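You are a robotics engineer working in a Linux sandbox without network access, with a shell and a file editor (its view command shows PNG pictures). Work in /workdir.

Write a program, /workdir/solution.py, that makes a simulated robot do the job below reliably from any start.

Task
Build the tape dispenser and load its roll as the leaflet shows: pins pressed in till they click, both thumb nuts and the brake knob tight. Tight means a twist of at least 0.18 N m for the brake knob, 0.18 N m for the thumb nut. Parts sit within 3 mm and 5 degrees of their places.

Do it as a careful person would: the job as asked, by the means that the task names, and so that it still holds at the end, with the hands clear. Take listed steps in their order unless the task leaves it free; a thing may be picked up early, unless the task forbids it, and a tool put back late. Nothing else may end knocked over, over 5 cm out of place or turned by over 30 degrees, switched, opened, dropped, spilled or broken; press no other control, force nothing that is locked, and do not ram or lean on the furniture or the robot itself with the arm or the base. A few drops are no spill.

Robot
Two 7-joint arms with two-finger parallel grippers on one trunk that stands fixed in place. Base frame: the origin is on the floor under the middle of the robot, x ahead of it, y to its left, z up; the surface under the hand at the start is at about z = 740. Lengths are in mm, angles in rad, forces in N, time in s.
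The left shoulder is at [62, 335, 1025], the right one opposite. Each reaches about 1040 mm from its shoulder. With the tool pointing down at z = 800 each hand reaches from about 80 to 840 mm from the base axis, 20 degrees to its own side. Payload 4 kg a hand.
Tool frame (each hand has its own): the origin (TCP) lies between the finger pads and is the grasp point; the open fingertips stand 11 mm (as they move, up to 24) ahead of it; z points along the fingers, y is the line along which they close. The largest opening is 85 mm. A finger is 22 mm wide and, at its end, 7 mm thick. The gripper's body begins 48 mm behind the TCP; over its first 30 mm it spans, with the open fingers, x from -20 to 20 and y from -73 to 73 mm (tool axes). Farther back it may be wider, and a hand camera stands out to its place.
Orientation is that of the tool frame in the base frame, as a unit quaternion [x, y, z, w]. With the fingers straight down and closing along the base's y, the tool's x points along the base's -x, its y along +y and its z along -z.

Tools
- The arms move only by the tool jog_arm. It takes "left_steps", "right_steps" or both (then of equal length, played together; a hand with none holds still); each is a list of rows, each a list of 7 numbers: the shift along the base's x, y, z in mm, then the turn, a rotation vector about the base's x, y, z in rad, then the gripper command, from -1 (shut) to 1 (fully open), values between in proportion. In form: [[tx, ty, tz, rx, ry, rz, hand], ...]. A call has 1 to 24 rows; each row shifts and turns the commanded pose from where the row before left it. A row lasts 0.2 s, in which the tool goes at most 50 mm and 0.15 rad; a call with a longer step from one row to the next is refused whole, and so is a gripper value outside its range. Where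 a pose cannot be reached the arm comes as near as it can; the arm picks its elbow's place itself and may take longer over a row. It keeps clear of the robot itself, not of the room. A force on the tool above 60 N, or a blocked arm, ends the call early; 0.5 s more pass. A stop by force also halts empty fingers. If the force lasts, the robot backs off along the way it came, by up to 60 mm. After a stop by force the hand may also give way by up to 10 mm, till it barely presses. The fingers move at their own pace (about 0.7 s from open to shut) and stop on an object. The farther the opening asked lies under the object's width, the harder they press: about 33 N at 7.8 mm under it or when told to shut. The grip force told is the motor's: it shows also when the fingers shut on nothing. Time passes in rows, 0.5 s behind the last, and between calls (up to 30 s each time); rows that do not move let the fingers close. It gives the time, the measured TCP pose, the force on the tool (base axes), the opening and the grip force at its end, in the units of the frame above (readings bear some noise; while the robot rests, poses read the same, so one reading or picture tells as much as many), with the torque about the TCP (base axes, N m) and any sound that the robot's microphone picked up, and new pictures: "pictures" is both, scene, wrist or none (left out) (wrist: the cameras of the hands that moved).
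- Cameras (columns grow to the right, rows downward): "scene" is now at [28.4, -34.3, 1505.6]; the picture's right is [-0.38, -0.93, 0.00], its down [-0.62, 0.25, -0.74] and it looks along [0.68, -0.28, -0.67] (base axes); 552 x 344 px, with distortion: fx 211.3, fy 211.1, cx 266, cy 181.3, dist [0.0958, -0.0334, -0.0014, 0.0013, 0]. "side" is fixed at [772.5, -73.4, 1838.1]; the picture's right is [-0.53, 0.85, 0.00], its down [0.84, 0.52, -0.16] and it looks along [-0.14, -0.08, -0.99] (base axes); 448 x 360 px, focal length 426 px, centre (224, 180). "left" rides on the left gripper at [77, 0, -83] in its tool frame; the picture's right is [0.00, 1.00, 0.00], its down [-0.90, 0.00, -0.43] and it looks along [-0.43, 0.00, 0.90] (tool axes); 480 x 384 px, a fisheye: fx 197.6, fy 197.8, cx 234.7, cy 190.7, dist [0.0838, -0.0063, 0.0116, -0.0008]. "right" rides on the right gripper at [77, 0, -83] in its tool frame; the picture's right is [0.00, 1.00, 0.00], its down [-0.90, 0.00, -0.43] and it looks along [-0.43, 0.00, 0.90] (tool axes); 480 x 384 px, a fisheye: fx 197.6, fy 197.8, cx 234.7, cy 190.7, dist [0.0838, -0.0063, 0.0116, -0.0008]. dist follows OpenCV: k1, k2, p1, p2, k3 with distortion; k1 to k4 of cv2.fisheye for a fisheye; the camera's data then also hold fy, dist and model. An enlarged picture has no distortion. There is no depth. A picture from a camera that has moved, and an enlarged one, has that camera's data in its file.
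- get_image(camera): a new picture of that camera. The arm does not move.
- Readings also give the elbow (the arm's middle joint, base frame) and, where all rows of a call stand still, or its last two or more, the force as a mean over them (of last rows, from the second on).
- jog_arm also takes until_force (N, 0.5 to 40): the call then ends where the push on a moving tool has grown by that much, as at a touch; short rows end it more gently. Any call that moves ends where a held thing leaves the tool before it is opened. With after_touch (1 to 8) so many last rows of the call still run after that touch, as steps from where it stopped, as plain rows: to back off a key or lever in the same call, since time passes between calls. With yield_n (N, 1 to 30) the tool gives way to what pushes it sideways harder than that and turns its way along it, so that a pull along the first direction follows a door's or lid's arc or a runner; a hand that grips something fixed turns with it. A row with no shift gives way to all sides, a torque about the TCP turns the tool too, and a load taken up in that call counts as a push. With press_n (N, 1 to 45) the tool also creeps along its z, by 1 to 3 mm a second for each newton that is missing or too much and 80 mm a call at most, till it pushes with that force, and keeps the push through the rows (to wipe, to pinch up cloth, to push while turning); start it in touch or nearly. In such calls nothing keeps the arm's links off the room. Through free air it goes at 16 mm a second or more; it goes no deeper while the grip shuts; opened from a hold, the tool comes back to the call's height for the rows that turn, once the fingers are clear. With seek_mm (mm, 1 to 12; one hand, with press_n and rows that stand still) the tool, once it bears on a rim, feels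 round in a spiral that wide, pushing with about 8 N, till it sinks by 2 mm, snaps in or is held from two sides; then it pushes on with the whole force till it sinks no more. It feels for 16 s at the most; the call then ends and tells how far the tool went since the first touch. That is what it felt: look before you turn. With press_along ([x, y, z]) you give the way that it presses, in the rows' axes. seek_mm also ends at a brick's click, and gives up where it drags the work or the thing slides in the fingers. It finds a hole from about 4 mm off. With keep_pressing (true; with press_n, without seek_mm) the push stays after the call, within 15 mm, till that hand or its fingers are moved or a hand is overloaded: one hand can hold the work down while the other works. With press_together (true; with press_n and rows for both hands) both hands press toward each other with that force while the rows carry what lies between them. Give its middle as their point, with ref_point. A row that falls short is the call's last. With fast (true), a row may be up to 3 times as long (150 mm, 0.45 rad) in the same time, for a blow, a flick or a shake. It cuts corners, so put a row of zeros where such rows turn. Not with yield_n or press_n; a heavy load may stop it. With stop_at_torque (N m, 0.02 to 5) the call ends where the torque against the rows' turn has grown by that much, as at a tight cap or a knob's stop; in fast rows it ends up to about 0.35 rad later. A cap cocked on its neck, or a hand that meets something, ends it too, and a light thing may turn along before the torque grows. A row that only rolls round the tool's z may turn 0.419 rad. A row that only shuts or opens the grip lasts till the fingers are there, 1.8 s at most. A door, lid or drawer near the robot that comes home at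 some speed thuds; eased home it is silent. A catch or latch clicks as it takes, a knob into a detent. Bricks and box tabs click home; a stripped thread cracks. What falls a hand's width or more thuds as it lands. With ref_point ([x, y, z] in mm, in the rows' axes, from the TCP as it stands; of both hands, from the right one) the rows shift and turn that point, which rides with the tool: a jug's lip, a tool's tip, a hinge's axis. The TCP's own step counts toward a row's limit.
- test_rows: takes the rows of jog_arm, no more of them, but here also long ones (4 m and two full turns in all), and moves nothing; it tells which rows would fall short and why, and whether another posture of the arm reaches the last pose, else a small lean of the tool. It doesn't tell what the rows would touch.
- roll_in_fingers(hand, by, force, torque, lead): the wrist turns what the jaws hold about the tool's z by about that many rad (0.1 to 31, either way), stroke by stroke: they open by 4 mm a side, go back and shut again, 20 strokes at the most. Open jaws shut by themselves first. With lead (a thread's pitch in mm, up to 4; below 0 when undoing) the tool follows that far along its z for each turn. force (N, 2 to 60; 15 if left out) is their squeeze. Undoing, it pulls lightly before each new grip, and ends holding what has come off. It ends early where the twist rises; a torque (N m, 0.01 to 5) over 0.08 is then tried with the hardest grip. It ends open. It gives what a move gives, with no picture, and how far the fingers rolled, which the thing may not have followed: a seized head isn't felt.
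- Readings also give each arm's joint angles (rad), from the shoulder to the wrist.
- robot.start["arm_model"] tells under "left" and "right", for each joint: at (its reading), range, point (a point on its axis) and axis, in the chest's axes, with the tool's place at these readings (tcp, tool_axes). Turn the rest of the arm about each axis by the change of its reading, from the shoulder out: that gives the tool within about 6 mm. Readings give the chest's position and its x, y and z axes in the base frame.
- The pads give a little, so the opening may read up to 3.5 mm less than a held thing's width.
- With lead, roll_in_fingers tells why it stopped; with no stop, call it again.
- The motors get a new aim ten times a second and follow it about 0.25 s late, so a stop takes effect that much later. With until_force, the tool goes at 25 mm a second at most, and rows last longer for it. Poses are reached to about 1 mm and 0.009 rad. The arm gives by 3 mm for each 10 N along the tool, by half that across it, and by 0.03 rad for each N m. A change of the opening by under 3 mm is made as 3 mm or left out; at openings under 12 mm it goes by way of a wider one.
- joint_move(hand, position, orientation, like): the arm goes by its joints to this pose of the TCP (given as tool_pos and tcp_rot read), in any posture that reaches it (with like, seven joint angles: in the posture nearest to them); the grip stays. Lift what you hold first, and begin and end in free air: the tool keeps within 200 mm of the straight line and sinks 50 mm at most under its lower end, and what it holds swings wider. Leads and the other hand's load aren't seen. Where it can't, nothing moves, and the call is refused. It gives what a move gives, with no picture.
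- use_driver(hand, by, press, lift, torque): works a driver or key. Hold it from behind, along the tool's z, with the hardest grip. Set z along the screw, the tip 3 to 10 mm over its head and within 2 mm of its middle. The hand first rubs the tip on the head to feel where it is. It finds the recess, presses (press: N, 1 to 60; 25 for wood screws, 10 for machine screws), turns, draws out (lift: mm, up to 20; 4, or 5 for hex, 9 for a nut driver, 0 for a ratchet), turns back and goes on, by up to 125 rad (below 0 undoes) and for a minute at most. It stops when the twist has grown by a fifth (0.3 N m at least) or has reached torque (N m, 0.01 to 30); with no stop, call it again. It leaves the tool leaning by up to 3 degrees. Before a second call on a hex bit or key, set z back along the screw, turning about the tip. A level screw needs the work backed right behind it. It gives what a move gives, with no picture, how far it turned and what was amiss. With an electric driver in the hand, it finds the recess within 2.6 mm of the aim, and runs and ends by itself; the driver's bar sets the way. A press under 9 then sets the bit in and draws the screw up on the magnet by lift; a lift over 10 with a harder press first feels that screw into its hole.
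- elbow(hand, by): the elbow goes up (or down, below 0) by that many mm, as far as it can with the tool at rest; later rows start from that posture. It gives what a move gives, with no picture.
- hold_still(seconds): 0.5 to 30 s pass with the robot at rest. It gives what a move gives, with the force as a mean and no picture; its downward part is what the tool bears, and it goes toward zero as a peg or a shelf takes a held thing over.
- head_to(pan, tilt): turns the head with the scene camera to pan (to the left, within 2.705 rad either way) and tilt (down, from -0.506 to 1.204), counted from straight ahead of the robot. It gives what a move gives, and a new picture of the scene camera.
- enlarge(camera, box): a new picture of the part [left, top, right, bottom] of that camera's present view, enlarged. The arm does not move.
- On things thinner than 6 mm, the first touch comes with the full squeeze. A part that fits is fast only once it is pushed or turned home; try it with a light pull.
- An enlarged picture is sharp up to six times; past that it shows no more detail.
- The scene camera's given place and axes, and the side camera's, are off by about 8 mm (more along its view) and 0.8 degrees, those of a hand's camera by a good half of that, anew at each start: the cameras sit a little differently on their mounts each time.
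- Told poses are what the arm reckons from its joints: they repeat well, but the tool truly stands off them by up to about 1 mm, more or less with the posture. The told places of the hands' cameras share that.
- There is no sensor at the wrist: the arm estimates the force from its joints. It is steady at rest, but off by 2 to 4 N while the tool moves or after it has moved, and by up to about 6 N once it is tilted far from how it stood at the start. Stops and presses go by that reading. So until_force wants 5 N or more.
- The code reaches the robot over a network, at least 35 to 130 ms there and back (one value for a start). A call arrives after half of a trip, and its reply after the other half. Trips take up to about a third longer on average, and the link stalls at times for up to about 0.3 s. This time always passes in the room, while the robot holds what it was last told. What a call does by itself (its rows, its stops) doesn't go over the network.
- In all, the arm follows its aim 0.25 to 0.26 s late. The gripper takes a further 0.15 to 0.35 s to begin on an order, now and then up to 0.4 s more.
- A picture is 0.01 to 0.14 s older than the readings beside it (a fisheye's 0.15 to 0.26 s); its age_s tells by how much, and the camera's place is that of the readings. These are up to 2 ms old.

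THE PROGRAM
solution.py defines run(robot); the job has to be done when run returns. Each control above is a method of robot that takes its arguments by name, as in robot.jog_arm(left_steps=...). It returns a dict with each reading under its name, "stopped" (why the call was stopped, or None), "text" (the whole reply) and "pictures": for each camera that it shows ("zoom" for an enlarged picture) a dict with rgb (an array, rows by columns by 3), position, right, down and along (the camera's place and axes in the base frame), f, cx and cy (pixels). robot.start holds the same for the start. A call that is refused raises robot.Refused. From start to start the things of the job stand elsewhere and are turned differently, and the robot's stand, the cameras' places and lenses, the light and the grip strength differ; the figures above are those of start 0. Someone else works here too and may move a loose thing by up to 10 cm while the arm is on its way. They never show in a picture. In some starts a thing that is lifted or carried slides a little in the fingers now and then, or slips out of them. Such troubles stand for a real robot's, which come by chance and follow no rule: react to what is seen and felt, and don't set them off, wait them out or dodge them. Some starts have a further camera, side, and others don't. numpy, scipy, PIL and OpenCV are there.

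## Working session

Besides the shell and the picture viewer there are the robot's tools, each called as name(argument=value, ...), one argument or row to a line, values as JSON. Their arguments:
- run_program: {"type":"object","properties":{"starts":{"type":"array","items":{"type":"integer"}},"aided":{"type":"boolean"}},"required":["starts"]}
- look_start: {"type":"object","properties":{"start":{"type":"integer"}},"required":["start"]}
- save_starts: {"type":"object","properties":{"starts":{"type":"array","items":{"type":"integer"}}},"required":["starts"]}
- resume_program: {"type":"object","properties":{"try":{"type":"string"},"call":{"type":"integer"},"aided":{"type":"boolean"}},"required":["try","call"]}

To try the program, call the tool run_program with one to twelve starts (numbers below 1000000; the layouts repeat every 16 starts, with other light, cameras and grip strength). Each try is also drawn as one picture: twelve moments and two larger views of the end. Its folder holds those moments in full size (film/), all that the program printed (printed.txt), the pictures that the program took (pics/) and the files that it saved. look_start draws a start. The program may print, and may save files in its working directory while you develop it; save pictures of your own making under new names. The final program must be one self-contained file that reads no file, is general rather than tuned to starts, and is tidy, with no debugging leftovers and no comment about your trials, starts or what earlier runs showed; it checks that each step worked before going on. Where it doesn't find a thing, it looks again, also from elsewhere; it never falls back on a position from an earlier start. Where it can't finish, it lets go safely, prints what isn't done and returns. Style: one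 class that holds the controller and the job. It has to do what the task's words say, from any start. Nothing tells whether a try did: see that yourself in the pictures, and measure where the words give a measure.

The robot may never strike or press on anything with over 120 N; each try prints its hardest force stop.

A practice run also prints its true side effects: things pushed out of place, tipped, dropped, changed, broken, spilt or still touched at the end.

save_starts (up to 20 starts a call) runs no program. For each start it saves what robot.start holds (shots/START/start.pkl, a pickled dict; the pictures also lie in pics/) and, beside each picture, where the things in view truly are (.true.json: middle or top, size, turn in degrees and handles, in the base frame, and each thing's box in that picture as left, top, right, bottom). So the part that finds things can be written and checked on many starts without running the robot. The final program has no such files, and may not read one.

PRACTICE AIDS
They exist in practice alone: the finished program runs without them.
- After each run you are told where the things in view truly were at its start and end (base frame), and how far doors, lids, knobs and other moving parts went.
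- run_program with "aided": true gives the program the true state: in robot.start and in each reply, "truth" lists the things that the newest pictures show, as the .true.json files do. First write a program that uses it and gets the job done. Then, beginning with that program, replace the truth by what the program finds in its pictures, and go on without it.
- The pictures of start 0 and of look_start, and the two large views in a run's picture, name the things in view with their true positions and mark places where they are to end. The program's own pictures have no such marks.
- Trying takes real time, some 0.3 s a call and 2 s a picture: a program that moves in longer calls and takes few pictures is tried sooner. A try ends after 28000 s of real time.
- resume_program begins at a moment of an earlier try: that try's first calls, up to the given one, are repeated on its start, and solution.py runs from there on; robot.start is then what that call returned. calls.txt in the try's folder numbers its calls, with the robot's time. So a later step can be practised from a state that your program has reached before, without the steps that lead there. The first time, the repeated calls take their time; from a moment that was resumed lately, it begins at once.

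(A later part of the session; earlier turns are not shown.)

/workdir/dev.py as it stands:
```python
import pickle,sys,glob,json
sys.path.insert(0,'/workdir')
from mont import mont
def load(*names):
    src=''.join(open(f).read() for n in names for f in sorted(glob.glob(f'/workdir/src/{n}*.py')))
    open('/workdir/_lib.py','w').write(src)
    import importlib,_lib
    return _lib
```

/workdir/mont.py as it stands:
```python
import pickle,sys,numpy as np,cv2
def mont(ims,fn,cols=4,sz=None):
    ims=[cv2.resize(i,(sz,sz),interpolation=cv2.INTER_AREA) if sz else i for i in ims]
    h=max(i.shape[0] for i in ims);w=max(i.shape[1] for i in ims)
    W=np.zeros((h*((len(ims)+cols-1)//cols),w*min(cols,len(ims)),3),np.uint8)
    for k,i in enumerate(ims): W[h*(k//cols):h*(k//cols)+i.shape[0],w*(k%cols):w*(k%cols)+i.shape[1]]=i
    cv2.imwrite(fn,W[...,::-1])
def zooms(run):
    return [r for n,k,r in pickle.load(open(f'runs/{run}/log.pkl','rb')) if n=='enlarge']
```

```bash
cd /workdir && cat src/h_act.py devtail.py mk.sh
```

```text
    # ---- taking and letting go ---------------------------------------------

    def check_hold(self):
        held = self.held
        if held and self.gap(held.hand) < max(held.width - 5, 0.35 * held.width):
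            self.held = None
            self.lose(held.part, self.tool(held.hand)[:3, 3])
            raise Setback("it left the fingers")

    def glide(self, hand, T, way, stops, force=12):
        """Nears T along `way`, halting at the given distances from it. Each leg takes out what the
        last one missed by, less the play of the joints. False if something is in the way."""
        point = self.held.T[:3, 3] if self.held else np.zeros(3)
        for left in stops:
            tool = self.tool(hand)
            turn = shortened(offset(tool, T)[3:], 0.004)
            miss = apply(T, point) - apply(tool, point)
            shift = (shortened(miss - (miss @ way) * way, 0.3) + (miss @ way - left) * way
                     - np.cross(turn, tool[:3, :3] @ point))
            rows = int(max(norm(shift) / 5, norm(turn) / 0.03)) + 1
            reply = self.jog(hand, [np.append(shift, turn) / rows] * rows + [STILL], until_force=force)
            self.note("   glide", left, offset(shifted(T, -left * way) @ pose(point), self.tool(hand) @ pose(point)) * (1, 1, 1, 1e3, 1e3, 1e3), self.state[f"{hand}_force"])  #dev
            self.check_hold()
            if reply["stopped"]:
                return False
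        return True

    def widest_opening(self, tool, width, world):
        for extra in (20, 14):
            gap = min(width + extra, OPEN)
            if clearance(world, apply(tool, np.vstack([pad_points(gap), hull_points(gap)]))).min() > 2.5:
                return gap
        return loose_gap(width)

    def pick(self, part, move):
        hand, kind, world = move.hand, part.kind, self.world(part)
        tool = move.source @ move.grasp
        back = standoff(kind, move.source, tool)
        self.opening[hand] = self.widest_opening(tool, move.width, world)
        view = self.view_from(hand, shifted(tool, -back * tool[:3, 2]), apply(move.source, kind.skin), 10)
        T = fit([view], kind.solids, move.source, world, (0.6, 0.6, 0.3, 0.004, 0.004, 0.01), (2, 1, 0.5))
        self.note("  hover", offset(move.source, T), edge_share([view], kind.solids, T, world))  #dev
        if edge_share([view], kind.solids, T, world) < 0.45:
            raise Setback("it has moved")
        tool = T @ move.grasp
        if not self.glide(hand, tool, tool[:3, 2], (back - 10, back - 16, 3, 0)):
            raise Setback("the fingers met something")
        miss = offset(np.eye(4), inv(tool) @ self.tool(hand)) * (1, 0, 1, 0, 1, 0)
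        self.set_opening(hand, 0)
        self.note("  shut", self.gap(hand), move.width, miss)  #dev
        if not max(move.width - 4.5, 1.5) < self.gap(hand) < move.width + 2.5:
            self.set_opening(hand, loose_gap(max(self.gap(hand), move.width)))
            raise Setback("the fingers did not get it")
        self.held = Bag(hand=hand, part=part, width=move.width, source=T, grasp=move.grasp,
                        T=inv(move.grasp @ pose(miss[:3], miss[3:])))
        self.jog(hand, [(0, 0, rise, 0, 0, 0) for rise in (3, 6, 10, 16)])
        self.check_hold()

    def tool_for(self, T, lift=0.0):
        """The tool pose that has the held part `lift` mm over a pose."""
        return shifted(T, UP * lift) @ inv(self.held.T)

    def held_pose(self):
        return self.tool(self.held.hand) @ self.held.T

    def height_over(self, T):
        return self.held_pose()[2, 3] - T[2, 3]

    def measure_hold(self, also=()):
        """Finds how the part sits in the fingers, in which it may have slid or swung.
        Gives the picture, which takes in the points `also`."""
        held, world = self.held, self.world()
        self.jog(held.hand, [STILL])
        self.check_hold()
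        view = self.picture(held.hand, np.vstack([apply(self.held_pose(), held.part.kind.skin), *also]), 11)
        pads = view.tool @ pose((0, 0, fingertip(held.width) - 8))
        T, share = fit_between_pads(view, held.part.kind, view.tool @ held.T, pads, world)
        self.note("  in hand", offset(held.T, inv(view.tool) @ T) * (1, 1, 1, 57, 57, 57), share)  #dev
        if share > 0.45:
            held.T = inv(view.tool) @ T
        return view

    def choose_for_hold(self, targets, costs, rise):
        """Of some poses for the held part, the best for the way that it is held; None if none serves."""
        tools = targets @ inv(self.held.T)
        costs = costs + strain(self.arm[self.held.hand], tools, rise)
        return cheapest(tools, costs, self.held.width, self.world())[0]

    def lower(self, T, force, beyond=3.0):
        """Lowers the held part toward a pose, and a little beyond, till it bears."""
        drop = self.height_over(T) + beyond
        fine = int(np.clip(drop, 1, 4 + beyond))
        coarse = int(abs(drop - fine) / 5) + 1
        rows = [(drop - fine) / coarse] * coarse + [1] * fine + [0]
        self.jog(self.held.hand, [(0, 0, -row, 0, 0, 0) for row in rows], until_force=force)
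        self.check_hold()
        self.note("  lowered", offset(T, self.held_pose()) * (1, 1, 1, 57, 57, 57), self.state[f"{self.held.hand}_force"])  #dev

    def lift_clear(self):
        """Draws the held part straight up, off whatever it is on or in."""
        hand, lowest = self.held.hand, apply(self.held_pose(), self.held.part.kind.skin)[:, 2].min()
        rise = max(self.kit[2, 3] + POST_HEIGHT + HOVER - lowest, 2.0)
        self.glide(hand, shifted(self.tool(hand), UP * rise), UP, [0], 30)

    def release(self):
        """Opens the fingers and draws them back."""
        held, T = self.held, self.held_pose()
        self.held, held.part.T = None, T
        self.set_opening(held.hand, loose_gap(held.width))
        self.draw_back(held.hand, standoff(held.part.kind, T, self.tool(held.hand)) + 8)

    def draw_back(self, hand, distance):
        tool = self.tool(hand)
        self.follow(hand, [pulled_in(self.arm[hand], shifted(tool, -distance * tool[:3, 2]))], shift=12.0)

    def set_down(self, target):
        """Leaves the held part on the board."""
        hand = self.held.hand
        self.travel(hand, self.tool_for(target, 2 * HOVER))
        self.measure_hold()
        self.glide(hand, self.tool_for(target), -UP, (22, 6))
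        for force in (7, 10):
            self.lower(target, force, 2)
            if self.height_over(target) < 1.5:
                break
        self.release()

    def put_aside(self):
        """Leaves the held part where it can be taken anew; failing that, where it came from."""
        held = self.held
        self.lift_clear()
        for upright in (True, False)[not held.part.kind.stands:]:
            targets, costs = self.resting_places(held.part, held.hand, upright)
            choice = self.choose_for_hold(targets, costs, 40)
            if choice is not None:
                return self.set_down(targets[choice])
        return self.set_down(held.source)

    # ---- fitting -----------------------------------------------------------

    def hover_over(self, seat):
        """Brings the held part over its place and measures both. If it has shifted in the
        fingers, the way in is chosen anew. Gives that seat and the pictures."""
        held = self.held
        kind, planned = held.part.kind, inv(held.grasp)
        for _ in range(3):
            lift = kind.entry - seat[2, 3]
            self.travel(held.hand, self.tool_for(self.plate @ seat, lift + HOVER))
            close = self.measure_hold([apply(self.plate @ seat, UP * (lift - 10))])
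            slid = offset(planned, held.T)
            if kind.screws and (norm(held.T[:2, 3]) > 1.8 or angle(held.T[:3, 2], -UP) > 0.05):
                raise Setback("it sits askew in the fingers")
            if kind.screws or (norm(slid[:3]) < 4 and norm(slid[3:]) < 0.07):
                break
            seats, costs = self.seats(held.part)
            choice = self.choose_for_hold(self.plate @ seats, costs + norm((seats - seat)[:, :3, 0]), lift + HOVER)
            if choice is None:
                raise Setback("it has shifted too far in the fingers")
            seat, planned = seats[choice], held.T
        wide = self.picture(held.hand, apply(self.plate, lattice((-60, 60), (-110, 110), (0, 70), 300)))
        others = [body(kind.solids, self.held_pose()), *self.world(SIDE_PLATE)]
        plate = fit([close, wide], SIDE_PLATE, self.plate, others, (0.7, 0.7, 0.3, 5e-4, 5e-4, 0.005),
                    (2, 1, 0.5), self.plate @ seat)
        self.note("  plate", offset(self.plate @ seat, plate @ seat) * (1, 1, 1, 57, 57, 57), edge_share([close, wide], SIDE_PLATE, plate, others))  #dev
        self.plate = plate
        return seat, [close, wide]

    def tip_offset(self, seat, views):
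        """How far the tip of the pin at a seat, if there is one, stands aside of its foot."""
        held = body(self.held.part.kind.solids, self.held_pose())
        for pin in self.parts:
            if pin.kind is PIN and pin.done and norm((pin.goal - seat)[:2, 3]) < 1:
                T = self.plate @ pin.goal
                seen = fit(views, PIN.solids, T, [held, *self.world(pin)], (0.2, 0.2, 0.2, 0.02, 0.02, 0.001),
                           (3, 2, 1, 0.5), T)
                self.note("  pin tip", apply(seen, UP * PIN.height) - apply(T, UP * PIN.height))  #dev
                return (apply(seen, UP * PIN.height) - apply(T, UP * PIN.height)) * (1, 1, 0)
        return np.zeros(3)

    def feel_in(self):
        """Feels round for the hole, bearing lightly on its rim."""
        self.jog(self.held.hand, [STILL] * 2, press_n=10, press_along=[0, 0, -1], seek_mm=3)
        self.check_hold()

    def enter(self, mouth):
        """Takes the held part through the pose at which it meets its post or its hole."""
        self.glide(self.held.hand, self.tool_for(mouth), -UP, (10, 6, 2))
        depth = POST_HEIGHT - THREAD - self.held.part.goal[2, 3] + 2 if self.held.part.kind.screws else 5
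        self.lower(mouth, 14, depth)
        if self.height_over(mouth) > -1.6:
            self.measure_hold()
        if self.height_over(mouth) > -1.6:
            self.feel_in()
        return self.height_over(mouth) <= -1.6

    def slide_home(self, T):
        """Lowers the held part along its posts till it lies on its seat."""
        for attempt in range(3):
            if attempt:
                self.feel_in()
            if self.glide(self.held.hand, self.tool_for(T), -UP, [h for h in (30, 6) if h < self.height_over(T) - 3], 15):
                self.lower(T, 10)
            self.measure_hold()
            if self.height_over(T) < 2.5:
                return True
        return False

    def push_till_click(self, hand, depth):
        """Pushes down in short steps, by `depth` at most, and once more after the click."""
        goal, clicked = self.tool(hand)[2, 3] - depth, False
        for _ in range(16):
            reply = self.jog(hand, [(0, 0, -1, 0, 0, 0)] * 2 + [STILL], until_force=30)
            self.note("   push", self.tool(hand)[2, 3] - goal, self.state[f"{hand}_force"])  #dev
            if clicked:
                break
            clicked = "snap" in reply["text"] or "click" in reply["text"]
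            if self.tool(hand)[2, 3] < goal or self.state[f"{hand}_force"][2] > 48:
                break
        return clicked

    def press_home(self, part, T):
        """Presses a pin in by the grip or, if that slides, with the shut fingertips on its end."""
        hand = self.held.hand
        clicked = self.push_till_click(hand, self.height_over(T) + 3)
        self.check_hold()
        self.release()
        part.T = T
        for _ in range(2):
            if not clicked:
                heading = swing_and_heading(self.arm[hand], self.tool(hand))[3]
                onto = pose(apply(T, UP * (PIN.height + fingertip(0)))) @ pointing_down(heading)
                self.set_opening(hand, 0)
                self.travel(hand, shifted(onto, UP * 22))
                self.glide(hand, onto, -UP, (15, 11))
                clicked = self.push_till_click(hand, self.tool(hand)[2, 3] - onto[2, 3] + 1.5)
                clicked |= abs(self.tool(hand)[2, 3] - onto[2, 3]) < 1.2
                self.draw_back(hand, 35)
        return clicked

    def screw_down(self, part, T):
        """Turns a nut or knob down its thread till it is tight. The fingers keep a little high
        on it, clear of the cheek plate's handle."""
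        hand, height = self.held.hand, self.held.grasp[2, 3] + 1.5
        self.held, part.T, turned = None, T, 0.0
        for by in (6.2, 12.5, 12.5, 12.5, 12.5, 12.5, 12.5):
            reply = self.call("roll_in_fingers", hand=hand, by=by, force=25, torque=TWIST, lead=PITCH)
            self.opening[hand] = self.gap(hand)
            turned += abs(reply["fingers rolled"])
            left = max(THREAD - turned * PITCH / (2 * np.pi), 0)
            self.note("  rolled", turned, left, offset(T, self.tool(hand))[:3] - UP * height, self.gap(hand))  #dev
            heading = swing_and_heading(self.arm[hand], self.tool(hand))[3]
            grasp = pose(apply(T, UP * height)) @ pointing_down(heading)
            tight = twist_reached(reply) >= 0.75 * TWIST
            if tight and left > 1:
                self.draw_back(hand, 32)
                left = self.gap_under(part, T) or 0.0
                tight = left < 1.5
                self.travel(hand, shifted(grasp, UP * 32))
            if tight:
                break
            self.glide(hand, grasp, -UP, [left])
        self.draw_back(hand, 32)
        return tight

    def gap_under(self, part, T):
        """How far over the pose T a part is seen to sit; None if it is not there. The first
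        look is from where the hand is, a second one from two other sides."""
        kind, hand, world = part.kind, self.active, self.world(part)
        for stations in ([self.tool(hand)], None):
            stations = stations or self.stations(hand, apply(T, kind.mid), 150 + 1.3 * kind.reach, part)
            views = [self.view_from(hand, station, apply(T, kind.skin), 12) for station in stations]
            seen, share = fit_on_post(views, kind, T, world)
            self.note("  sits", offset(T, seen) * (1, 1, 1, 57, 57, 57), share)  #dev
            if share > 0.55 and (seen[2, 3] - T[2, 3] < 1.5 or len(views) > 1):
                return seen[2, 3] - T[2, 3]
        return None

    def put_on(self, part, seat):
        """Fits the held part; tells whether it ended at its place, and fast if it should be."""
        kind = part.kind
        for _ in range(3):
            seat, views = self.hover_over(seat)
            T = self.plate @ seat
            mouth = shifted(T, UP * (kind.entry - seat[2, 3]) + self.tip_offset(seat, views))
            if self.enter(mouth) and (kind is PIN or kind.screws or self.slide_home(T)):
                break
            self.lift_clear()
        else:
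            raise Setback("it did not go on")
        seat = shifted(seat, UP * (part.goal[2, 3] - seat[2, 3]))
        T = self.plate @ seat
        if kind.screws:
            fast = self.screw_down(part, T)
        elif kind is PIN:
            fast = self.press_home(part, T)
        else:
            fast = True
            self.release()
        gap = self.gap_under(part, T)
        if gap is None:
            self.lose(part, T[:3, 3])
            raise Setback("it did not stay on")
        part.seat = seat
        return fast and gap < 2.8

    # ---- the job -----------------------------------------------------------

    def next_move(self, part):
        """Finds a part, measures it with the hand that is to take it, and plans its move."""
        if part.T is None:
            self.look_for(part)
        move = self.plan(part, part.T)
        hand = move.hand if move else min(HANDS, key=lambda h: norm(self.arm[h].shoulder - part.T[:3, 3]))
        for _ in range(2):
            self.inspect(part, hand)
            move = self.plan(part, part.T)
            if move is None:
                raise Setback("no grasp is free")
            if move.hand == hand:
                break
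            hand = move.hand
        self.use(move.hand)
        self.note("  move", move.hand, move.final, move.cost, np.degrees(angle(move.grasp[:3, 2], -UP)), move.grasp[:3, 3], np.degrees(angle((move.source @ move.grasp)[:3, 2], -UP)))  #dev
        return move

    def recover(self):
        """Empties the hand and takes it back from the work."""
        for _ in range(3):
            try:
                if self.held:
                    self.put_aside()
                return self.draw_back(self.active, 40)
            except Setback as why:
                print(f"While letting go: {why}.")

    def install(self, part):
        for _ in range(12):
            try:
                move = self.next_move(part)
                self.pick(part, move)
                if move.final:
                    return self.put_on(part, move.seat)
                self.set_down(move.target)
            except Setback as why:
                print(f"The {part.kind.name}: {why}.")
                self.note("  !!", why, self.robot.n)  #dev
                self.recover()
                if self.held:
                    break
        return False

    def prepare(self):
        for hand in HANDS:
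            self.swing_to(hand, self.rest_pose(hand))
        self.find_plate()
        views = sum((self.learn_hand(hand) for hand in HANDS), [])
        for part in self.parts:
            if part.store is not None:
                part.T = self.kit @ part.store
        self.survey(views)

    def build(self):
        try:
            self.prepare()
            for part in [p for p in self.parts if not p.done]:
                self.snapshot(part)  #dev
                part.done = self.install(part)
                if not part.done:
                    break
            self.travel(self.active, self.rest_pose(self.active))
        except Setback as why:
            print(f"Stopped: {why}.")
        missing = [p.kind.name for p in self.parts if not p.done]
        print("Not done: " + ", ".join(missing) + "." if missing else "The dispenser is built and loaded.")


# ---- dev ----
import resource, pickle, os, time as _time
np.set_printoptions(precision=2,suppress=True,linewidth=200)
LOG=open('notes.txt','w')
def say(*a): print(*[round(float(x),2) if isinstance(x,(float,np.floating)) else x for x in a],file=LOG,flush=True)
class Recorder:
    def __init__(s,robot,n=0):
        s._r=robot; s.start=robot.start; s.Refused=robot.Refused; s.n=n; s.f=open('log.pkl','wb'); s._dump('start',{},robot.start)
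    def _dump(s,name,k,r):
        r=dict(r)
        r.pop('pictures',None)
        pickle.dump((name,k,r),s.f); s.f.flush()
    def __getattr__(s,name):
        def f(**k):
            try: r=getattr(s._r,name)(**k)
            except s.Refused as e:
                say('  ! refused',name,e); s._dump(name,k,{'refused':str(e)}); raise
            s.n+=1; s._dump(name,k,r)
            ex=[l for l in r['text'].split('\n') if not l.startswith(('left_','right_','chest','head pan','time:')) and 'joints allow' not in l and 'of its own' not in l]
            if ex and name!='enlarge': say(f'  [{s.n}] {name} t={r.get("time")}',' | '.join(ex)[:420])
            return r
        return f
KINDS={k.name:k for k,_,_ in STEPS}
class Dev(DispenserBuilder):
    def note(s,*a): say(*a)
    def keep(s,view):
        rec=dict(n=s.robot.n,rgb=cv2.imencode('.png',view.rgb.astype(np.uint8))[1],f=view.f,cx=view.centre[0]+.5,cy=view.centre[1]+.5,tool=view.tool,hand=view.hand,
            mount=s.mount[view.hand],gap=s.gap(view.hand),board=view.board,scale=view.scale,kit=s.kit,plate=s.plate,
            parts=[(p.kind.name,p.T if p.seat is None else s.plate@p.seat) for p in s.parts],held=s.held and ([p is s.held.part for p in s.parts].index(True),s.held.T,s.held.width))
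        with open('views.pkl','ab') as f: pickle.dump(rec,f)
    def snapshot(s,part):
        i=[p is part for p in s.parts].index(True)
        say(f'== step {i} {part.kind.name} call {s.robot.n} t={s.state["time"]} cpu={_time.process_time():.0f} mem={resource.getrusage(0).ru_maxrss//1024}')
        d={k:v for k,v in vars(s).items() if k not in('robot','parts','install','prepare')}; d['state']={k:v for k,v in s.state.items() if k!='pictures'}
        d['parts']=[{**vars(p),'kind':p.kind.name} for p in s.parts]; d['n']=s.robot.n
        pickle.dump(d,open(f'snap{i}.pkl','wb'))
def run(robot):
    try:
        if RESUME:
            d=pickle.load(open(RESUME,'rb')); b=Dev.__new__(Dev); n=d.pop('n'); vars(b).update(d); b.robot=Recorder(robot,n)
            b.parts=[Bag(**{**p,'kind':KINDS[p['kind']]}) for p in d['parts']]
            b.prepare=lambda:None
        else: b=Dev(Recorder(robot))
        if UPTO is not None:
            inst=b.install
            b.install=lambda p: inst(p) if [q is p for q in b.parts].index(True)<UPTO else False
        b.build()
    except Exception:
        import traceback; say(traceback.format_exc()); print(traceback.format_exc()[-700:])
#!/bin/bash
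# mk.sh [snapshot] [upto]
cd /workdir
cat src/[a-h]_*.py devtail.py > solution.py
if [ -n "$1" ] && [ "$1" != "-" ]; then echo "RESUME='/workdir/$1'" >> solution.py; else echo "RESUME=None" >> solution.py; fi
echo "UPTO=${2:-None}" >> solution.py
python -m py_compile solution.py
```

```bash
cd /workdir && ls runs | tail -20 && sed -n 1,75p runs/014_start4/notes.txt | cut -c1-260
```

```text
008_start14
008_start2
008_start3
008_start4
008_start7
008_start8
008_start9
009_start3
010_start3
011_start3
012_start3
013_start3
014_start0
014_start1
014_start11
014_start12
014_start13
014_start4
014_start6
014_start7
== step 0 axle pin call 52 t=82.1 cpu=44 mem=223
stored axle pin [-0.21 -0.43  0.3   0.    0.01 -0.  ] 0.88
  move left True 0.03 0.0 [ 0.    0.   67.97] 0.54
  hover [ 0.13  0.32  0.01  0.   -0.   -0.  ] 0.85
   glide 30.36 [ 0.35  0.22 -0.45  1.96  0.58 -0.32] [-1.1, -0.5, 0.0]
   glide 24.36 [-0.11  0.19  0.15  1.96  0.58 -0.32] [-0.6, -0.7, -0.3]
   glide 3 [-0.43 -0.5   0.12  1.96  0.58 -0.32] [-1.9, -0.7, 0.4]
   glide 0 [ 0.69 -0.82  0.32  1.96  0.58 -0.32] [-1.5, -1.0, 0.2]
  shut 8.0 8 [ 1.    0.   -0.33  0.   -0.    0.  ]
  in hand [ 0.63  0.03  0.56  0.03  0.74 -0.  ] 0.76
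  plate [-0.15  0.32  0.17  0.01  0.01 -0.02] 0.87
   glide 10 [ 0.35 -0.32 -0.23  2.41 -1.01  1.6 ] [-0.9, 0.4, 0.2]
   glide 6 [ 0.45 -0.32  0.27  2.41 -1.01  1.6 ] [-0.8, 0.2, 0.8]
   glide 2 [ 0.54 -0.49  0.16 -0.04 -2.42  1.61] [-0.9, 0.3, 1.6]
  lowered [ 0.71 -0.76 -3.94 -0.06 -0.36  0.09] [-0.1, 0.0, 4.3]
   push 8.46 [-1.2, 1.1, 6.3]
   push 7.66 [-1.5, 0.5, 7.6]
   push 6.86 [-2.0, 0.5, 9.1]
   push 4.66 [-1.5, 0.4, 9.3]
  [80] jog_arm t=145.4 heard: snap
   push 3.76 [-1.9, 0.6, 9.7]
   push 2.66 [-2.4, 0.9, 10.9]
  sits [ 0.06 -0.07 -1.44  0.21 -0.03 -0.  ] 0.95
== step 1 axle pin call 85 t=150.9 cpu=47 mem=223
stored axle pin [-0.   -0.48  0.04 -0.    0.    0.  ] 0.71
  move left True 0.04 0.0 [ 0.    0.   67.97] 0.25
  hover [ 0.02  0.03  0.    0.   -0.   -0.  ] 0.9
   glide 30.36 [ 0.34 -0.26 -0.28 -5.56  0.9  -2.72] [-2.1, -0.3, 1.9]
   glide 24.36 [ 0.15 -0.26  0.32 -5.56  0.9  -2.72] [-1.7, -0.6, 1.4]
   glide 3 [ 0.31 -0.46  0.19  1.65 -3.1  -4.66] [-1.2, 0.8, 1.5]
   glide 0 [-0.38  0.33 -0.51  2.18 -1.17  6.03] [-1.7, 0.6, 1.2]
  shut 8.0 8 [-0.5  -0.    0.52  0.   -0.   -0.  ]
  in hand [-0.05 -0.03  0.11  0.16  0.24  0.  ] 0.74
  plate [-0.14 -0.12 -0.09  0.    0.   -0.13] 0.84
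   glide 10 [-0.15 -0.43 -0.58  0.5  -3.36 -0.56] [-1.4, 1.8, 2.3]
   glide 6 [-0.15 -0.53  0.42  0.5  -3.36 -0.56] [-1.6, 2.1, 1.3]
   glide 2 [ 0.15  0.17  0.12  0.5  -3.36 -0.56] [-1.3, 2.3, 1.1]
  lowered [ 0.11 -0.16 -3.18 -0.08 -0.16  0.11] [-2.8, 1.4, 4.2]
   push 9.32 [-3.3, 1.5, 6.0]
   push 8.82 [-3.6, 1.7, 8.0]
   push 7.72 [-3.3, 1.2, 9.1]
   push 7.32 [-3.2, 1.6, 10.9]
   push 6.72 [-2.3, 1.3, 11.8]
   push 6.42 [-2.6, 1.5, 13.0]
  [115] jog_arm t=187.3 heard: snap
   push 2.62 [-1.1, 1.0, 9.9]
   push 2.62 [-2.0, 1.9, 12.5]
  sits [ 0.12 -0.17  0.43  0.01 -0.01 -0.  ] 0.68
== step 2 guide roller call 120 t=192.5 cpu=51 mem=223
inspected guide roller [1.86 6.81 0.87] 0.45 10.13
  !! it is not where it was seen 126
inspected guide roller [-29.64 -25.89   2.11] 0.11 90.0
  !! it is not where it was seen 156
inspected guide roller [-12.1   23.22 -10.08] 0.15 0.0
  !! it is not where it was seen 177
  !! it was not found 218
inspected guide roller [-0.21  0.24 -0.5 ] 0.65 0.02
  move right True 0.13 0.0 [ 0.    0.   47.84] 0.02
  hover [-0.14  0.06  0.07 -0.   -0.    0.  ] 0.89
   glide 28.5 [-0.07 -0.19  0.08 -3.54 -1.98 -1.36] [-1.0, -1.0, -2.1]
   glide 22.5 [ 0.31 -0.08  0.58 -3.54 -1.98 -1.36] [-1.5, -1.5, -0.6]
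   glide 3 [-0.23 -0.36 -0.32 -3.54 -1.98 -1.36] [-1.5, 0.8, -1.6]
   glide 0 [ 0.07 -0.25  0.58 -3.54 -1.98 -1.36] [-2.1, -0.6, -1.1]
  shut 20.0 20 [-0.13  0.   -0.58 -0.   -0.    0.  ]
  in hand [ 0.16 -0.35 -0.17  0.21  0.06 -0.  ] 0.95
  plate [-0.33 -0.06 -0.18 -0.    0.   -0.01] 0.8
  pin tip [ 0.76 -0.25 -0.03]
   glide 10 [-0.    0.23  0.03  6.85 -1.6  -1.48] [-1.5, -1.1, -3.7]
   glide 6 [ 0.11  0.41  0.13 -1.92  0.2  -1.49] [-2.4, -0.6, -2.8]
   glide 2 [-0.09  0.41  0.03 -1.92  0.2  -1.49] [-0.3, 0.7, -2.7]
  lowered [ 0.11  0.61 -4.87 -0.11  0.01 -0.08] [-1.3, -2.8, -1.8]
   glide 30 [ 0.57 -0.15  0.23 -1.92  0.2  -1.49] [-0.9, -3.2, -2.3]
   glide 6 [-0.13  0.15 -0.17 -1.92  0.2  -1.49] [-0.4, -1.6, -1.2]
  lowered [ 0.27  0.05 -0.07 -0.11  0.01 -0.08] [-2.5, -0.7, 2.0]
  in hand [-0.02  0.02  0.24  0.04  0.24 -0.  ] 0.91
```

```bash
cd /workdir && cat lg.py sub.py rep.py; cat t_hold.py; ls
```

```text
from dev import *
load('a','b','c','d','e')
from _lib import *
np.set_printoptions(precision=2,suppress=True,linewidth=200)
KINDS={k.name:k for k,_,_ in STEPS}
def stream(f):
    with open(f,'rb') as h:
        while True:
            try: yield pickle.load(h)
            except EOFError: return
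def rundir(s): return sorted(glob.glob(f'runs/*{s}'))[-1] if not str(s).isdigit() else sorted(glob.glob(f'runs/*_start{s}'))[-1]
def toolof(r,h): return pose(r[h+'_tool_pos'],Rotation.from_quat(r[h+'_tcp_rot']).as_rotvec())
def views(run):
    out=[]
    for r in stream(run+'/views.pkl'):
        v=make_view({**r,'rgb':cv2.imdecode(r['rgb'],1)},r['tool'],r['mount']); v.hand=r['hand']; v.board=r['board']; v.scale=r['scale']; v.r=r; v.n=r['n']
        v.fingers=body(finger_solids(r['gap']-1.8*bool(r['held']))+PALM,r['tool']); out.append(v)
    return out
def scene(v):
    r=v.r; it=[(NEST,r['kit']),(SIDE_PLATE,r['plate'])]+[(h,r['kit']) for h in HOLDERS]
    for i,(n,T) in enumerate(r['parts']):
        if r['held'] and r['held'][0]==i: T=v.tool@r['held'][1]
        if T is not None: it.append((KINDS[n].solids,T))
    return it
def draw(v,it=None,s=1,step=2.5):
    it=scene(v) if it is None else it; B=[body(*x) for x in it]+[v.fingers]
    im=cv2.resize((255*(v.rgb/255)**.75).astype(np.uint8),None,fx=s,fy=s,interpolation=cv2.INTER_CUBIC)
    for sol,T in it:
        e=seen_edges(v,sol,T,B,step)
        for p in e.pixels: cv2.circle(im,tuple(np.round(((p+.5)*s-.5)*16).astype(int)),11,(0,255,0),-1,cv2.LINE_AA,4)
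    cv2.putText(im,str(v.n),(4,18),0,.6,(255,255,0),2)
    return im
if __name__=='__main__':
    V=views(rundir(sys.argv[1])); a,b=map(int,sys.argv[2:4]); V=[v for v in V if a<=v.n<=b]
    mont([draw(v) for v in V],'pics/a.png',4)
def sub(p,*pairs):
    s=open(p).read()
    for a,b in pairs:
        assert a in s,(p,a)
        s=s.replace(a,b)
    open(p,'w').write(s)
import sys,glob,re
# rep.py RUN : one line per step with the unusual things
for d in sorted(glob.glob(f'runs/{sys.argv[1]}_start*'),key=lambda d:int(d.split('start')[1])):
    L=open(d+'/notes.txt').read().split('\n'); print('#####',d,open(d+'/printed.txt').read().strip().split('\n')[-1][:150], [l for l in L if l.startswith('==')][-1:] )
    step=''
    for l in L:
        nums=[float(x) for x in re.findall(r'-?\d+\.?\d*(?:e-?\d+)?',l)]
        show=False
        if l.startswith('=='): step=' '.join(l.split()[2:5]); continue
        t=l.strip()
        if t.startswith('!') or 'Traceback' in t or 'Error' in t or t.startswith('File'): show=True
        elif t.startswith('['): show=not('heard: snap' in t and 'stopped' not in t) and not ('roll_in_fingers' in t and ('stopped' not in t or 'rose to the torque' in t) and 'heard' not in t) and 'changed by as much' not in t
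        elif t.startswith('in hand'): show=max(map(abs,nums[:3]))>2 or max(map(abs,nums[3:6]))>2.5 or nums[6]<0.62
        elif t.startswith('hover'): show=nums[-1]<0.62
        elif t.startswith('stored'): show=nums[-1]<0.6
        elif t.startswith('inspected'): show=len(nums)<5 or nums[3]<0.58 or max(map(abs,nums[:3]))>20
        elif t.startswith('plate'): show=nums[-1]<0.55 or max(map(abs,nums[:3]))>1.6
        elif t.startswith('pin tip'): show=max(map(abs,nums))>1.6
        elif t.startswith('sits'): show=nums[-1]<0.68 or nums[2]>1.2
        elif t.startswith('move'): show='False' in t
        if show: print('  ',step,'|',t[:230])
from lg import *
import time
rng=np.random.default_rng(0)
res={}
for d in sys.argv[1:]:
    V=views(d); last=None
    for v in V:
        h=v.r['held']
        if not h: last=None; continue
        if last is not None: continue
        last=h; kind=KINDS[v.r['parts'][h[0]][0]]
        oth=[body(*x) for i,x in enumerate(scene(v)) if not np.allclose(x[1],v.tool@h[1])]
        pads=v.tool@pose((0,0,fingertip(h[2])-8)); T=v.tool@h[1]
        t=time.time(); F,sh=fit_between_pads(v,kind,T,pads,oth); t=time.time()-t
        o=offset(h[1],inv(v.tool)@F)*(1,1,1,57,57,57)
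        out=[]
        for z in (2.5,5,9):
            G,s2=fit_between_pads(v,kind,v.tool@pose((0,0,-z))@h[1],pads,oth); out.append(offset(inv(v.tool)@F,inv(v.tool)@G)[[0,2]])
        res.setdefault(kind.name,[]).append([o[0],o[2],o[4],sh,t,*np.ravel(out)])
for k,r in res.items():
    r=np.array(r); print(k,len(r),'max x,z,swing',np.abs(r[:,:3]).max(0),'mean',r[:,:3].mean(0),'share',r[:,3].min().round(2),r[:,3].mean().round(2),'t',r[:,4].mean().round(1),'slid errs',np.abs(r[:,5:]).max(0))
__pycache__
_lib.py
base.py
c1.py
c2.py
c3.py
c4.py
c5.py
c6.py
cal11.pkl
cal_r.pkl
cals.pkl
collect_tail.py
dev.py
devtail.py
exp1.py
kin.py
l1.py
lg.py
m1.py
m2.py
m3.py
m4.py
m5.py
m6.py
m7.py
mk.sh
mont.py
pics
rep.py
runs
shots
solution.py
src
start0
sub.py
t_hold.py
tt.py
util_run.py
vw.py
```

```bash
cd /workdir && python rep.py 014 | cut -c1-250 | head -120; cat dev.py; cat c6.py
```

```text
##### runs/014_start0 Not done: axle pin, axle pin, guide roller, pressure roller, hand grip, tape wiper, cheek plate, thumb nut, thumb nut, brake washer, roll hub, tape ro ['== step 0 axle pin call 52 t=82.8 cpu=55 mem=226']
   0 axle pin | in hand [-1.93 -0.07  4.06 -0.17  1.83  0.  ] 0.83
   0 axle pin | sits [ 0.01  0.04  0.01  0.02  0.   -0.  ] 0.15
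   0 axle pin | sits [-0.11 -0.17 -0.29  0.12 -0.1  -0.  ] 0.33
   0 axle pin | !! it did not stay on 128
   0 axle pin | inspected axle pin [68.18 -2.7  -1.36] 0.54 90.0
   0 axle pin | !! no grasp is free 142
   0 axle pin | !! no grasp is free 149
   0 axle pin | !! no grasp is free 157
   0 axle pin | !! no grasp is free 164
   0 axle pin | !! no grasp is free 172
   0 axle pin | !! no grasp is free 179
   0 axle pin | inspected axle pin [-62.88  23.01  -1.05] 0.71 90.36
   0 axle pin | !! no grasp is free 187
   0 axle pin | inspected axle pin [ 61.88 -23.2    1.97] 0.51 90.0
   0 axle pin | !! it is not where it was seen 195
   0 axle pin | inspected axle pin [-13.07 -50.45   3.66] 0.29 90.0
   0 axle pin | !! it is not where it was seen 208
   0 axle pin | inspected axle pin [  7.9  -31.83 -10.7 ] 0.27 71.55
   0 axle pin | !! it is not where it was seen 221
   0 axle pin | !! no grasp is free 259
##### runs/014_start1 Not done: axle pin, axle pin, guide roller, pressure roller, hand grip, tape wiper, cheek plate, thumb nut, thumb nut, brake washer, roll hub, tape ro ['== step 0 axle pin call 52 t=79.3 cpu=40 mem=223']
   0 axle pin | in hand [-5.03 -0.36 11.54  0.12 -0.64  0.02] 0.84
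   0 axle pin | sits [ 0.03  0.04  0.19  0.03 -0.01 -0.  ] 0.21
   0 axle pin | sits [ 0.27  0.24 -0.27  0.12 -0.05 -0.  ] 0.36
   0 axle pin | !! it did not stay on 123
   0 axle pin | inspected axle pin [ -1.54   0.66 -22.82] 0.36 13.69
   0 axle pin | !! it is not where it was seen 136
   0 axle pin | inspected axle pin [ 26.21 -16.12  -5.09] 0.54 90.0
   0 axle pin | move left False 3.65 97.5 [22.34  0.   54.63] 7.5
   0 axle pin | in hand [-4.15  0.01 -7.06  0.06  8.73  0.15] 0.81
   0 axle pin | inspected axle pin [  2.73  -0.62 -13.82] 0.32 60.92
   0 axle pin | !! it is not where it was seen 172
   0 axle pin | inspected axle pin [ 2.77 -2.74  0.85] 0.47 90.0
   0 axle pin | !! it is not where it was seen 193
   0 axle pin | inspected axle pin [-2.71  8.31  0.15] 0.57 90.0
   0 axle pin | !! no grasp is free 224
   0 axle pin | inspected axle pin [ 1.31 66.32 -0.13] 0.6 90.0
   0 axle pin | !! no grasp is free 231
   0 axle pin | inspected axle pin [ -1.36 -64.96  -0.13] 0.62 90.0
   0 axle pin | !! no grasp is free 238
   0 axle pin | !! no grasp is free 245
   0 axle pin | !! no grasp is free 252
   0 axle pin | !! no grasp is free 259
   0 axle pin | inspected axle pin [ 2.31 64.3   6.56] 0.58 90.0
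   0 axle pin | move left False 3.25 97.5 [22.34  0.   54.63] 7.5
   0 axle pin | !! the fingers did not get it 275
##### runs/014_start4 The dispenser is built and loaded. ['== step 13 brake knob call 605 t=1332.0 cpu=197 mem=223']
   2 guide roller | inspected guide roller [1.86 6.81 0.87] 0.45 10.13
   2 guide roller | !! it is not where it was seen 126
   2 guide roller | inspected guide roller [-29.64 -25.89   2.11] 0.11 90.0
   2 guide roller | !! it is not where it was seen 156
   2 guide roller | inspected guide roller [-12.1   23.22 -10.08] 0.15 0.0
   2 guide roller | !! it is not where it was seen 177
   2 guide roller | !! it was not found 218
   3 pressure roller | pin tip [ 2.98 -1.87 -0.09]
   4 hand grip | [317] jog_arm t=478.9 the left tool went since the first touch: [-2.4, 0.9, -0.1] | stopped in row 2 (left hand): it sank and bears again, or is held from two sides; the commanded pose is now the measured one
   5 tape wiper | [350] jog_arm t=526.4 the left tool went since the first touch: [-3.2, -0.2, -12.0] | stopped in row 2 (left hand): it sank and bears again, or is held from two sides; the commanded pose is now the measured one
   8 thumb nut | move right False 1.16 15.0 [-5.08  0.   28.16] 15.0
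   13 brake knob | move right False 1.27 15.0 [-4.54  0.   27.63] 15.0
##### runs/014_start6 Not done: axle pin, axle pin, guide roller, pressure roller, hand grip, tape wiper, cheek plate, thumb nut, thumb nut, brake washer, roll hub, tape ro ['== step 0 axle pin call 52 t=81.2 cpu=38 mem=223']
   0 axle pin | in hand [-4.4  -0.36  9.66 -0.03 -0.5   0.04] 0.87
   0 axle pin | sits [ 0.02 -0.44 -0.   -0.07 -0.    0.  ] 0.16
   0 axle pin | sits [-0.09 -0.14 -0.03 -0.11  0.07  0.  ] 0.2
   0 axle pin | !! it did not stay on 122
   0 axle pin | inspected axle pin [69.57  1.82  0.94] 0.63 90.0
   0 axle pin | !! no grasp is free 136
   0 axle pin | inspected axle pin [-4.28  0.26  4.19] 0.39 87.34
   0 axle pin | !! it is not where it was seen 143
   0 axle pin | inspected axle pin [ 6.82 36.3   2.01] 0.47 39.07
   0 axle pin | !! it is not where it was seen 157
   0 axle pin | inspected axle pin [60.2  -7.78 -0.45] 0.58 39.07
   0 axle pin | hover [-0.28 -0.25 -0.05 -0.   -0.    0.  ] 0.35
   0 axle pin | !! it has moved 175
   0 axle pin | inspected axle pin [-20.67   8.14   3.11] 0.47 21.72
   0 axle pin | !! it is not where it was seen 182
   0 axle pin | inspected axle pin [-0.59 -0.36 10.87] 0.3 90.0
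   0 axle pin | !! it is not where it was seen 195
   0 axle pin | inspected axle pin [ 46.4    1.41 -17.94] 0.42 11.83
   0 axle pin | !! it is not where it was seen 208
   0 axle pin | inspected axle pin [ 14.31 -47.99  -3.9 ] 0.36 39.53
   0 axle pin | !! it is not where it was seen 229
   0 axle pin | !! it was not found 270
   0 axle pin | inspected axle pin [ 10.76 -17.3    1.88] 0.27 25.37
   0 axle pin | !! it is not where it was seen 283
   0 axle pin | inspected axle pin [ 0.39 -0.2  -0.07] 0.34 90.0
   0 axle pin | !! it is not where it was seen 296
##### runs/014_start7 Not done: thumb nut, thumb nut, brake washer, roll hub, tape roll, brake collar, brake knob. ['== step 7 thumb nut call 286 t=477.1 cpu=96 mem=226']
   4 hand grip | [210] jog_arm t=359.5 the left tool went since the first touch: [1.8, -0.6, -0.2]
   5 tape wiper | in hand [-3.74 -0.27  5.44  0.01  1.04  0.09] 0.86
   5 tape wiper | [247] jog_arm t=417.1 the left tool went since the first touch: [-4.4, 2.8, -12.0] | stopped in row 2 (left hand): it sank and bears again, or is held from two sides; the commanded pose is now the measured one
   6 cheek plate | plate [-0.05  0.15 -0.05  0.   -0.    0.07] 0.52
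   7 thumb nut | move left False 2.51 52.5 [-14.33   0.    25.23] 37.5
   7 thumb nut | [303] jog_arm t=515.2 heard: thud | stopped in row 20 (left hand): the held thing left the tool; the commanded pose is now the measured one
   7 thumb nut | !! it left the fingers 303
   7 thumb nut | inspected thumb nut [-21.56 -21.42  11.92] -0.25 90.0
   7 thumb nut | !! it is not where it was seen 316
   7 thumb nut | move left False 3.15 135.0 [-13.17  -0.    -9.63] 45.0
   7 thumb nut | move left False 2.66 67.5 [-17.99   0.    20.98] 22.5
   7 thumb nut | [400] roll_in_fingers t=767.0 fingers rolled: 0.0 | strokes: 0 | stopped: the jaws are shut, and hold nothing
   7 thumb nut | [404] roll_in_fingers t=784.5 fingers rolled: 0.0 | strokes: 0 | stopped: the jaws are shut, and hold nothing
   7 thumb nut | [406] jog_arm t=794.0 left hand out of reach, approached as far as the arm can: row 18 (row 18: joint 7 at its end (1 is at the shoulder); short by 3.0 mm and 0.052 rad)
   7 thumb nut | [407] roll_in_fingers t=796.0 fingers rolled: 0.0 | strokes: 0 | stopped: the jaws are shut, and hold nothing
   7 thumb nut | [409] jog_arm t=806.1 left hand out of reach, approached as far as the arm can: row 21 (row 21: joint 7 at its end (1 is at the shoulder); short by 4.0 mm and 0.052 rad)
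   7 thumb nut | [410] roll_in_fingers t=808.2 fingers rolled: 0.0 | strokes: 0 | stopped: the jaws are shut, and hold nothing
   7 thumb nut | [412] jog_arm t=815.1 left hand out of reach, approached as far as the arm can: row 5 (row 5: joint 7 at its end (1 is at the shoulder); short by 3.0 mm and 0.052 rad)
   7 thumb nut | [413] roll_in_fingers t=817.1 fingers rolled: 0.0 | strokes: 0 | stopped: the jaws are shut, and hold nothing
   7 thumb nut | [414] jog_arm t=818.5 left hand out of reach, approached as far as the arm can: row 4 (row 4: joint 7 at its end (1 is at the shoulder); short by 3.0 mm and 0.052 rad)
   7 thumb nut | [415] roll_in_fingers t=820.5 fingers rolled: 0.0 | strokes: 0 | stopped: the jaws are shut, and hold nothing
   7 thumb nut | [417] jog_arm t=829.4 left hand out of reach, approached as far as the arm can: row 15 (row 15: joint 7 at its end (1 is at the shoulder); short by 3.0 mm and 0.052 rad)
   7 thumb nut | sits [ 0.21  0.07  6.67  0.    0.06 -0.  ] 0.29
   7 thumb nut | [421] jog_arm t=833.1 left hand out of reach, approached as far as the arm can: row 1 (row 1: joint 7 at its end (1 is at the shoulder); short by 5.0 mm and 0.122 rad)
   7 thumb nut | [422] jog_arm t=833.8 left hand out of reach, approached as far as the arm can: row 1 (row 1: joint 7 at its end (1 is at the shoulder); short by 37.0 mm and 0.0 rad)
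   7 thumb nut | sits [-0.7   0.35  5.98 -0.02 -0.07  0.  ] 0.79
##### runs/014_start11 The dispenser is built and loaded. ['== step 13 brake knob call 561 t=1400.8 cpu=219 mem=263']
   5 tape wiper | [242] jog_arm t=413.8 the left tool went since the first touch: [-2.9, 2.8, -11.8] | stopped in row 2 (left hand): it sank and bears again, or is held from two sides; the commanded pose is now the measured one
   7 thumb nut | move right False 0.95 0.0 [ 0.    0.   28.83] 0.0
   8 thumb nut | move right False 3.27 135.0 [-13.17  -0.    -9.63] 45.0
   8 thumb nut | move left False 3.22 67.5 [-17.99   0.    20.98] 22.5
   13 brake knob | move right False 1.11 7.5 [-2.29  0.   28.07] 7.5
import pickle,sys,glob,json
sys.path.insert(0,'/workdir')
from mont import mont
def load(*names):
    src=''.join(open(f).read() for n in names for f in sorted(glob.glob(f'/workdir/src/{n}*.py')))
    open('/workdir/_lib.py','w').write(src)
    import importlib,_lib
    return _lib
from dev import *
load('a','b','c','d','e','f','g')
from _lib import *
import time
np.set_printoptions(precision=2,suppress=True,linewidth=150)
cals=pickle.load(open('cals.pkl','rb'))
def builder(s):
    b=DispenserBuilder(Bag(start=pickle.load(open(f'shots/{s}/start.pkl','rb'))))
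    b.kit=b.plate=cals[s,'right'][1]; F=pickle.load(open(f'/tmp/found{s}.pkl','rb'))
    for p in b.parts:
        if p.store is not None: p.T=b.kit@p.store
        else: p.T=F.pop([n for n,_ in F].index(p.kind.name))[1]
    b.active='left'
    return b
def dry(b):
    o=''
    for p in b.parts:
        o+=' '+p.kind.name.split()[-1][:4]+':'
        for i in range(4):
            m=b.plan(p,p.T)
            if m is None: o+='FAIL'; p.T=b.plate@p.goal; break
            l=[np.degrees(angle((T@m.grasp)[:3,2],-UP)) for T in (m.source,m.target)]
            o+=f"{m.hand[0].upper()}{m.cost:.1f}"+(f"({l[0]:.0f},{l[1]:.0f})" if max(l)>3 else '')+('' if m.final else '>')
            p.T=m.target; b.active=m.hand
            if m.final: break
    return o
if __name__=='__main__':
  for s in map(int,sys.argv[1:]):
    t=time.time(); print(s,dry(builder(s)),round(time.time()-t),flush=True)
```

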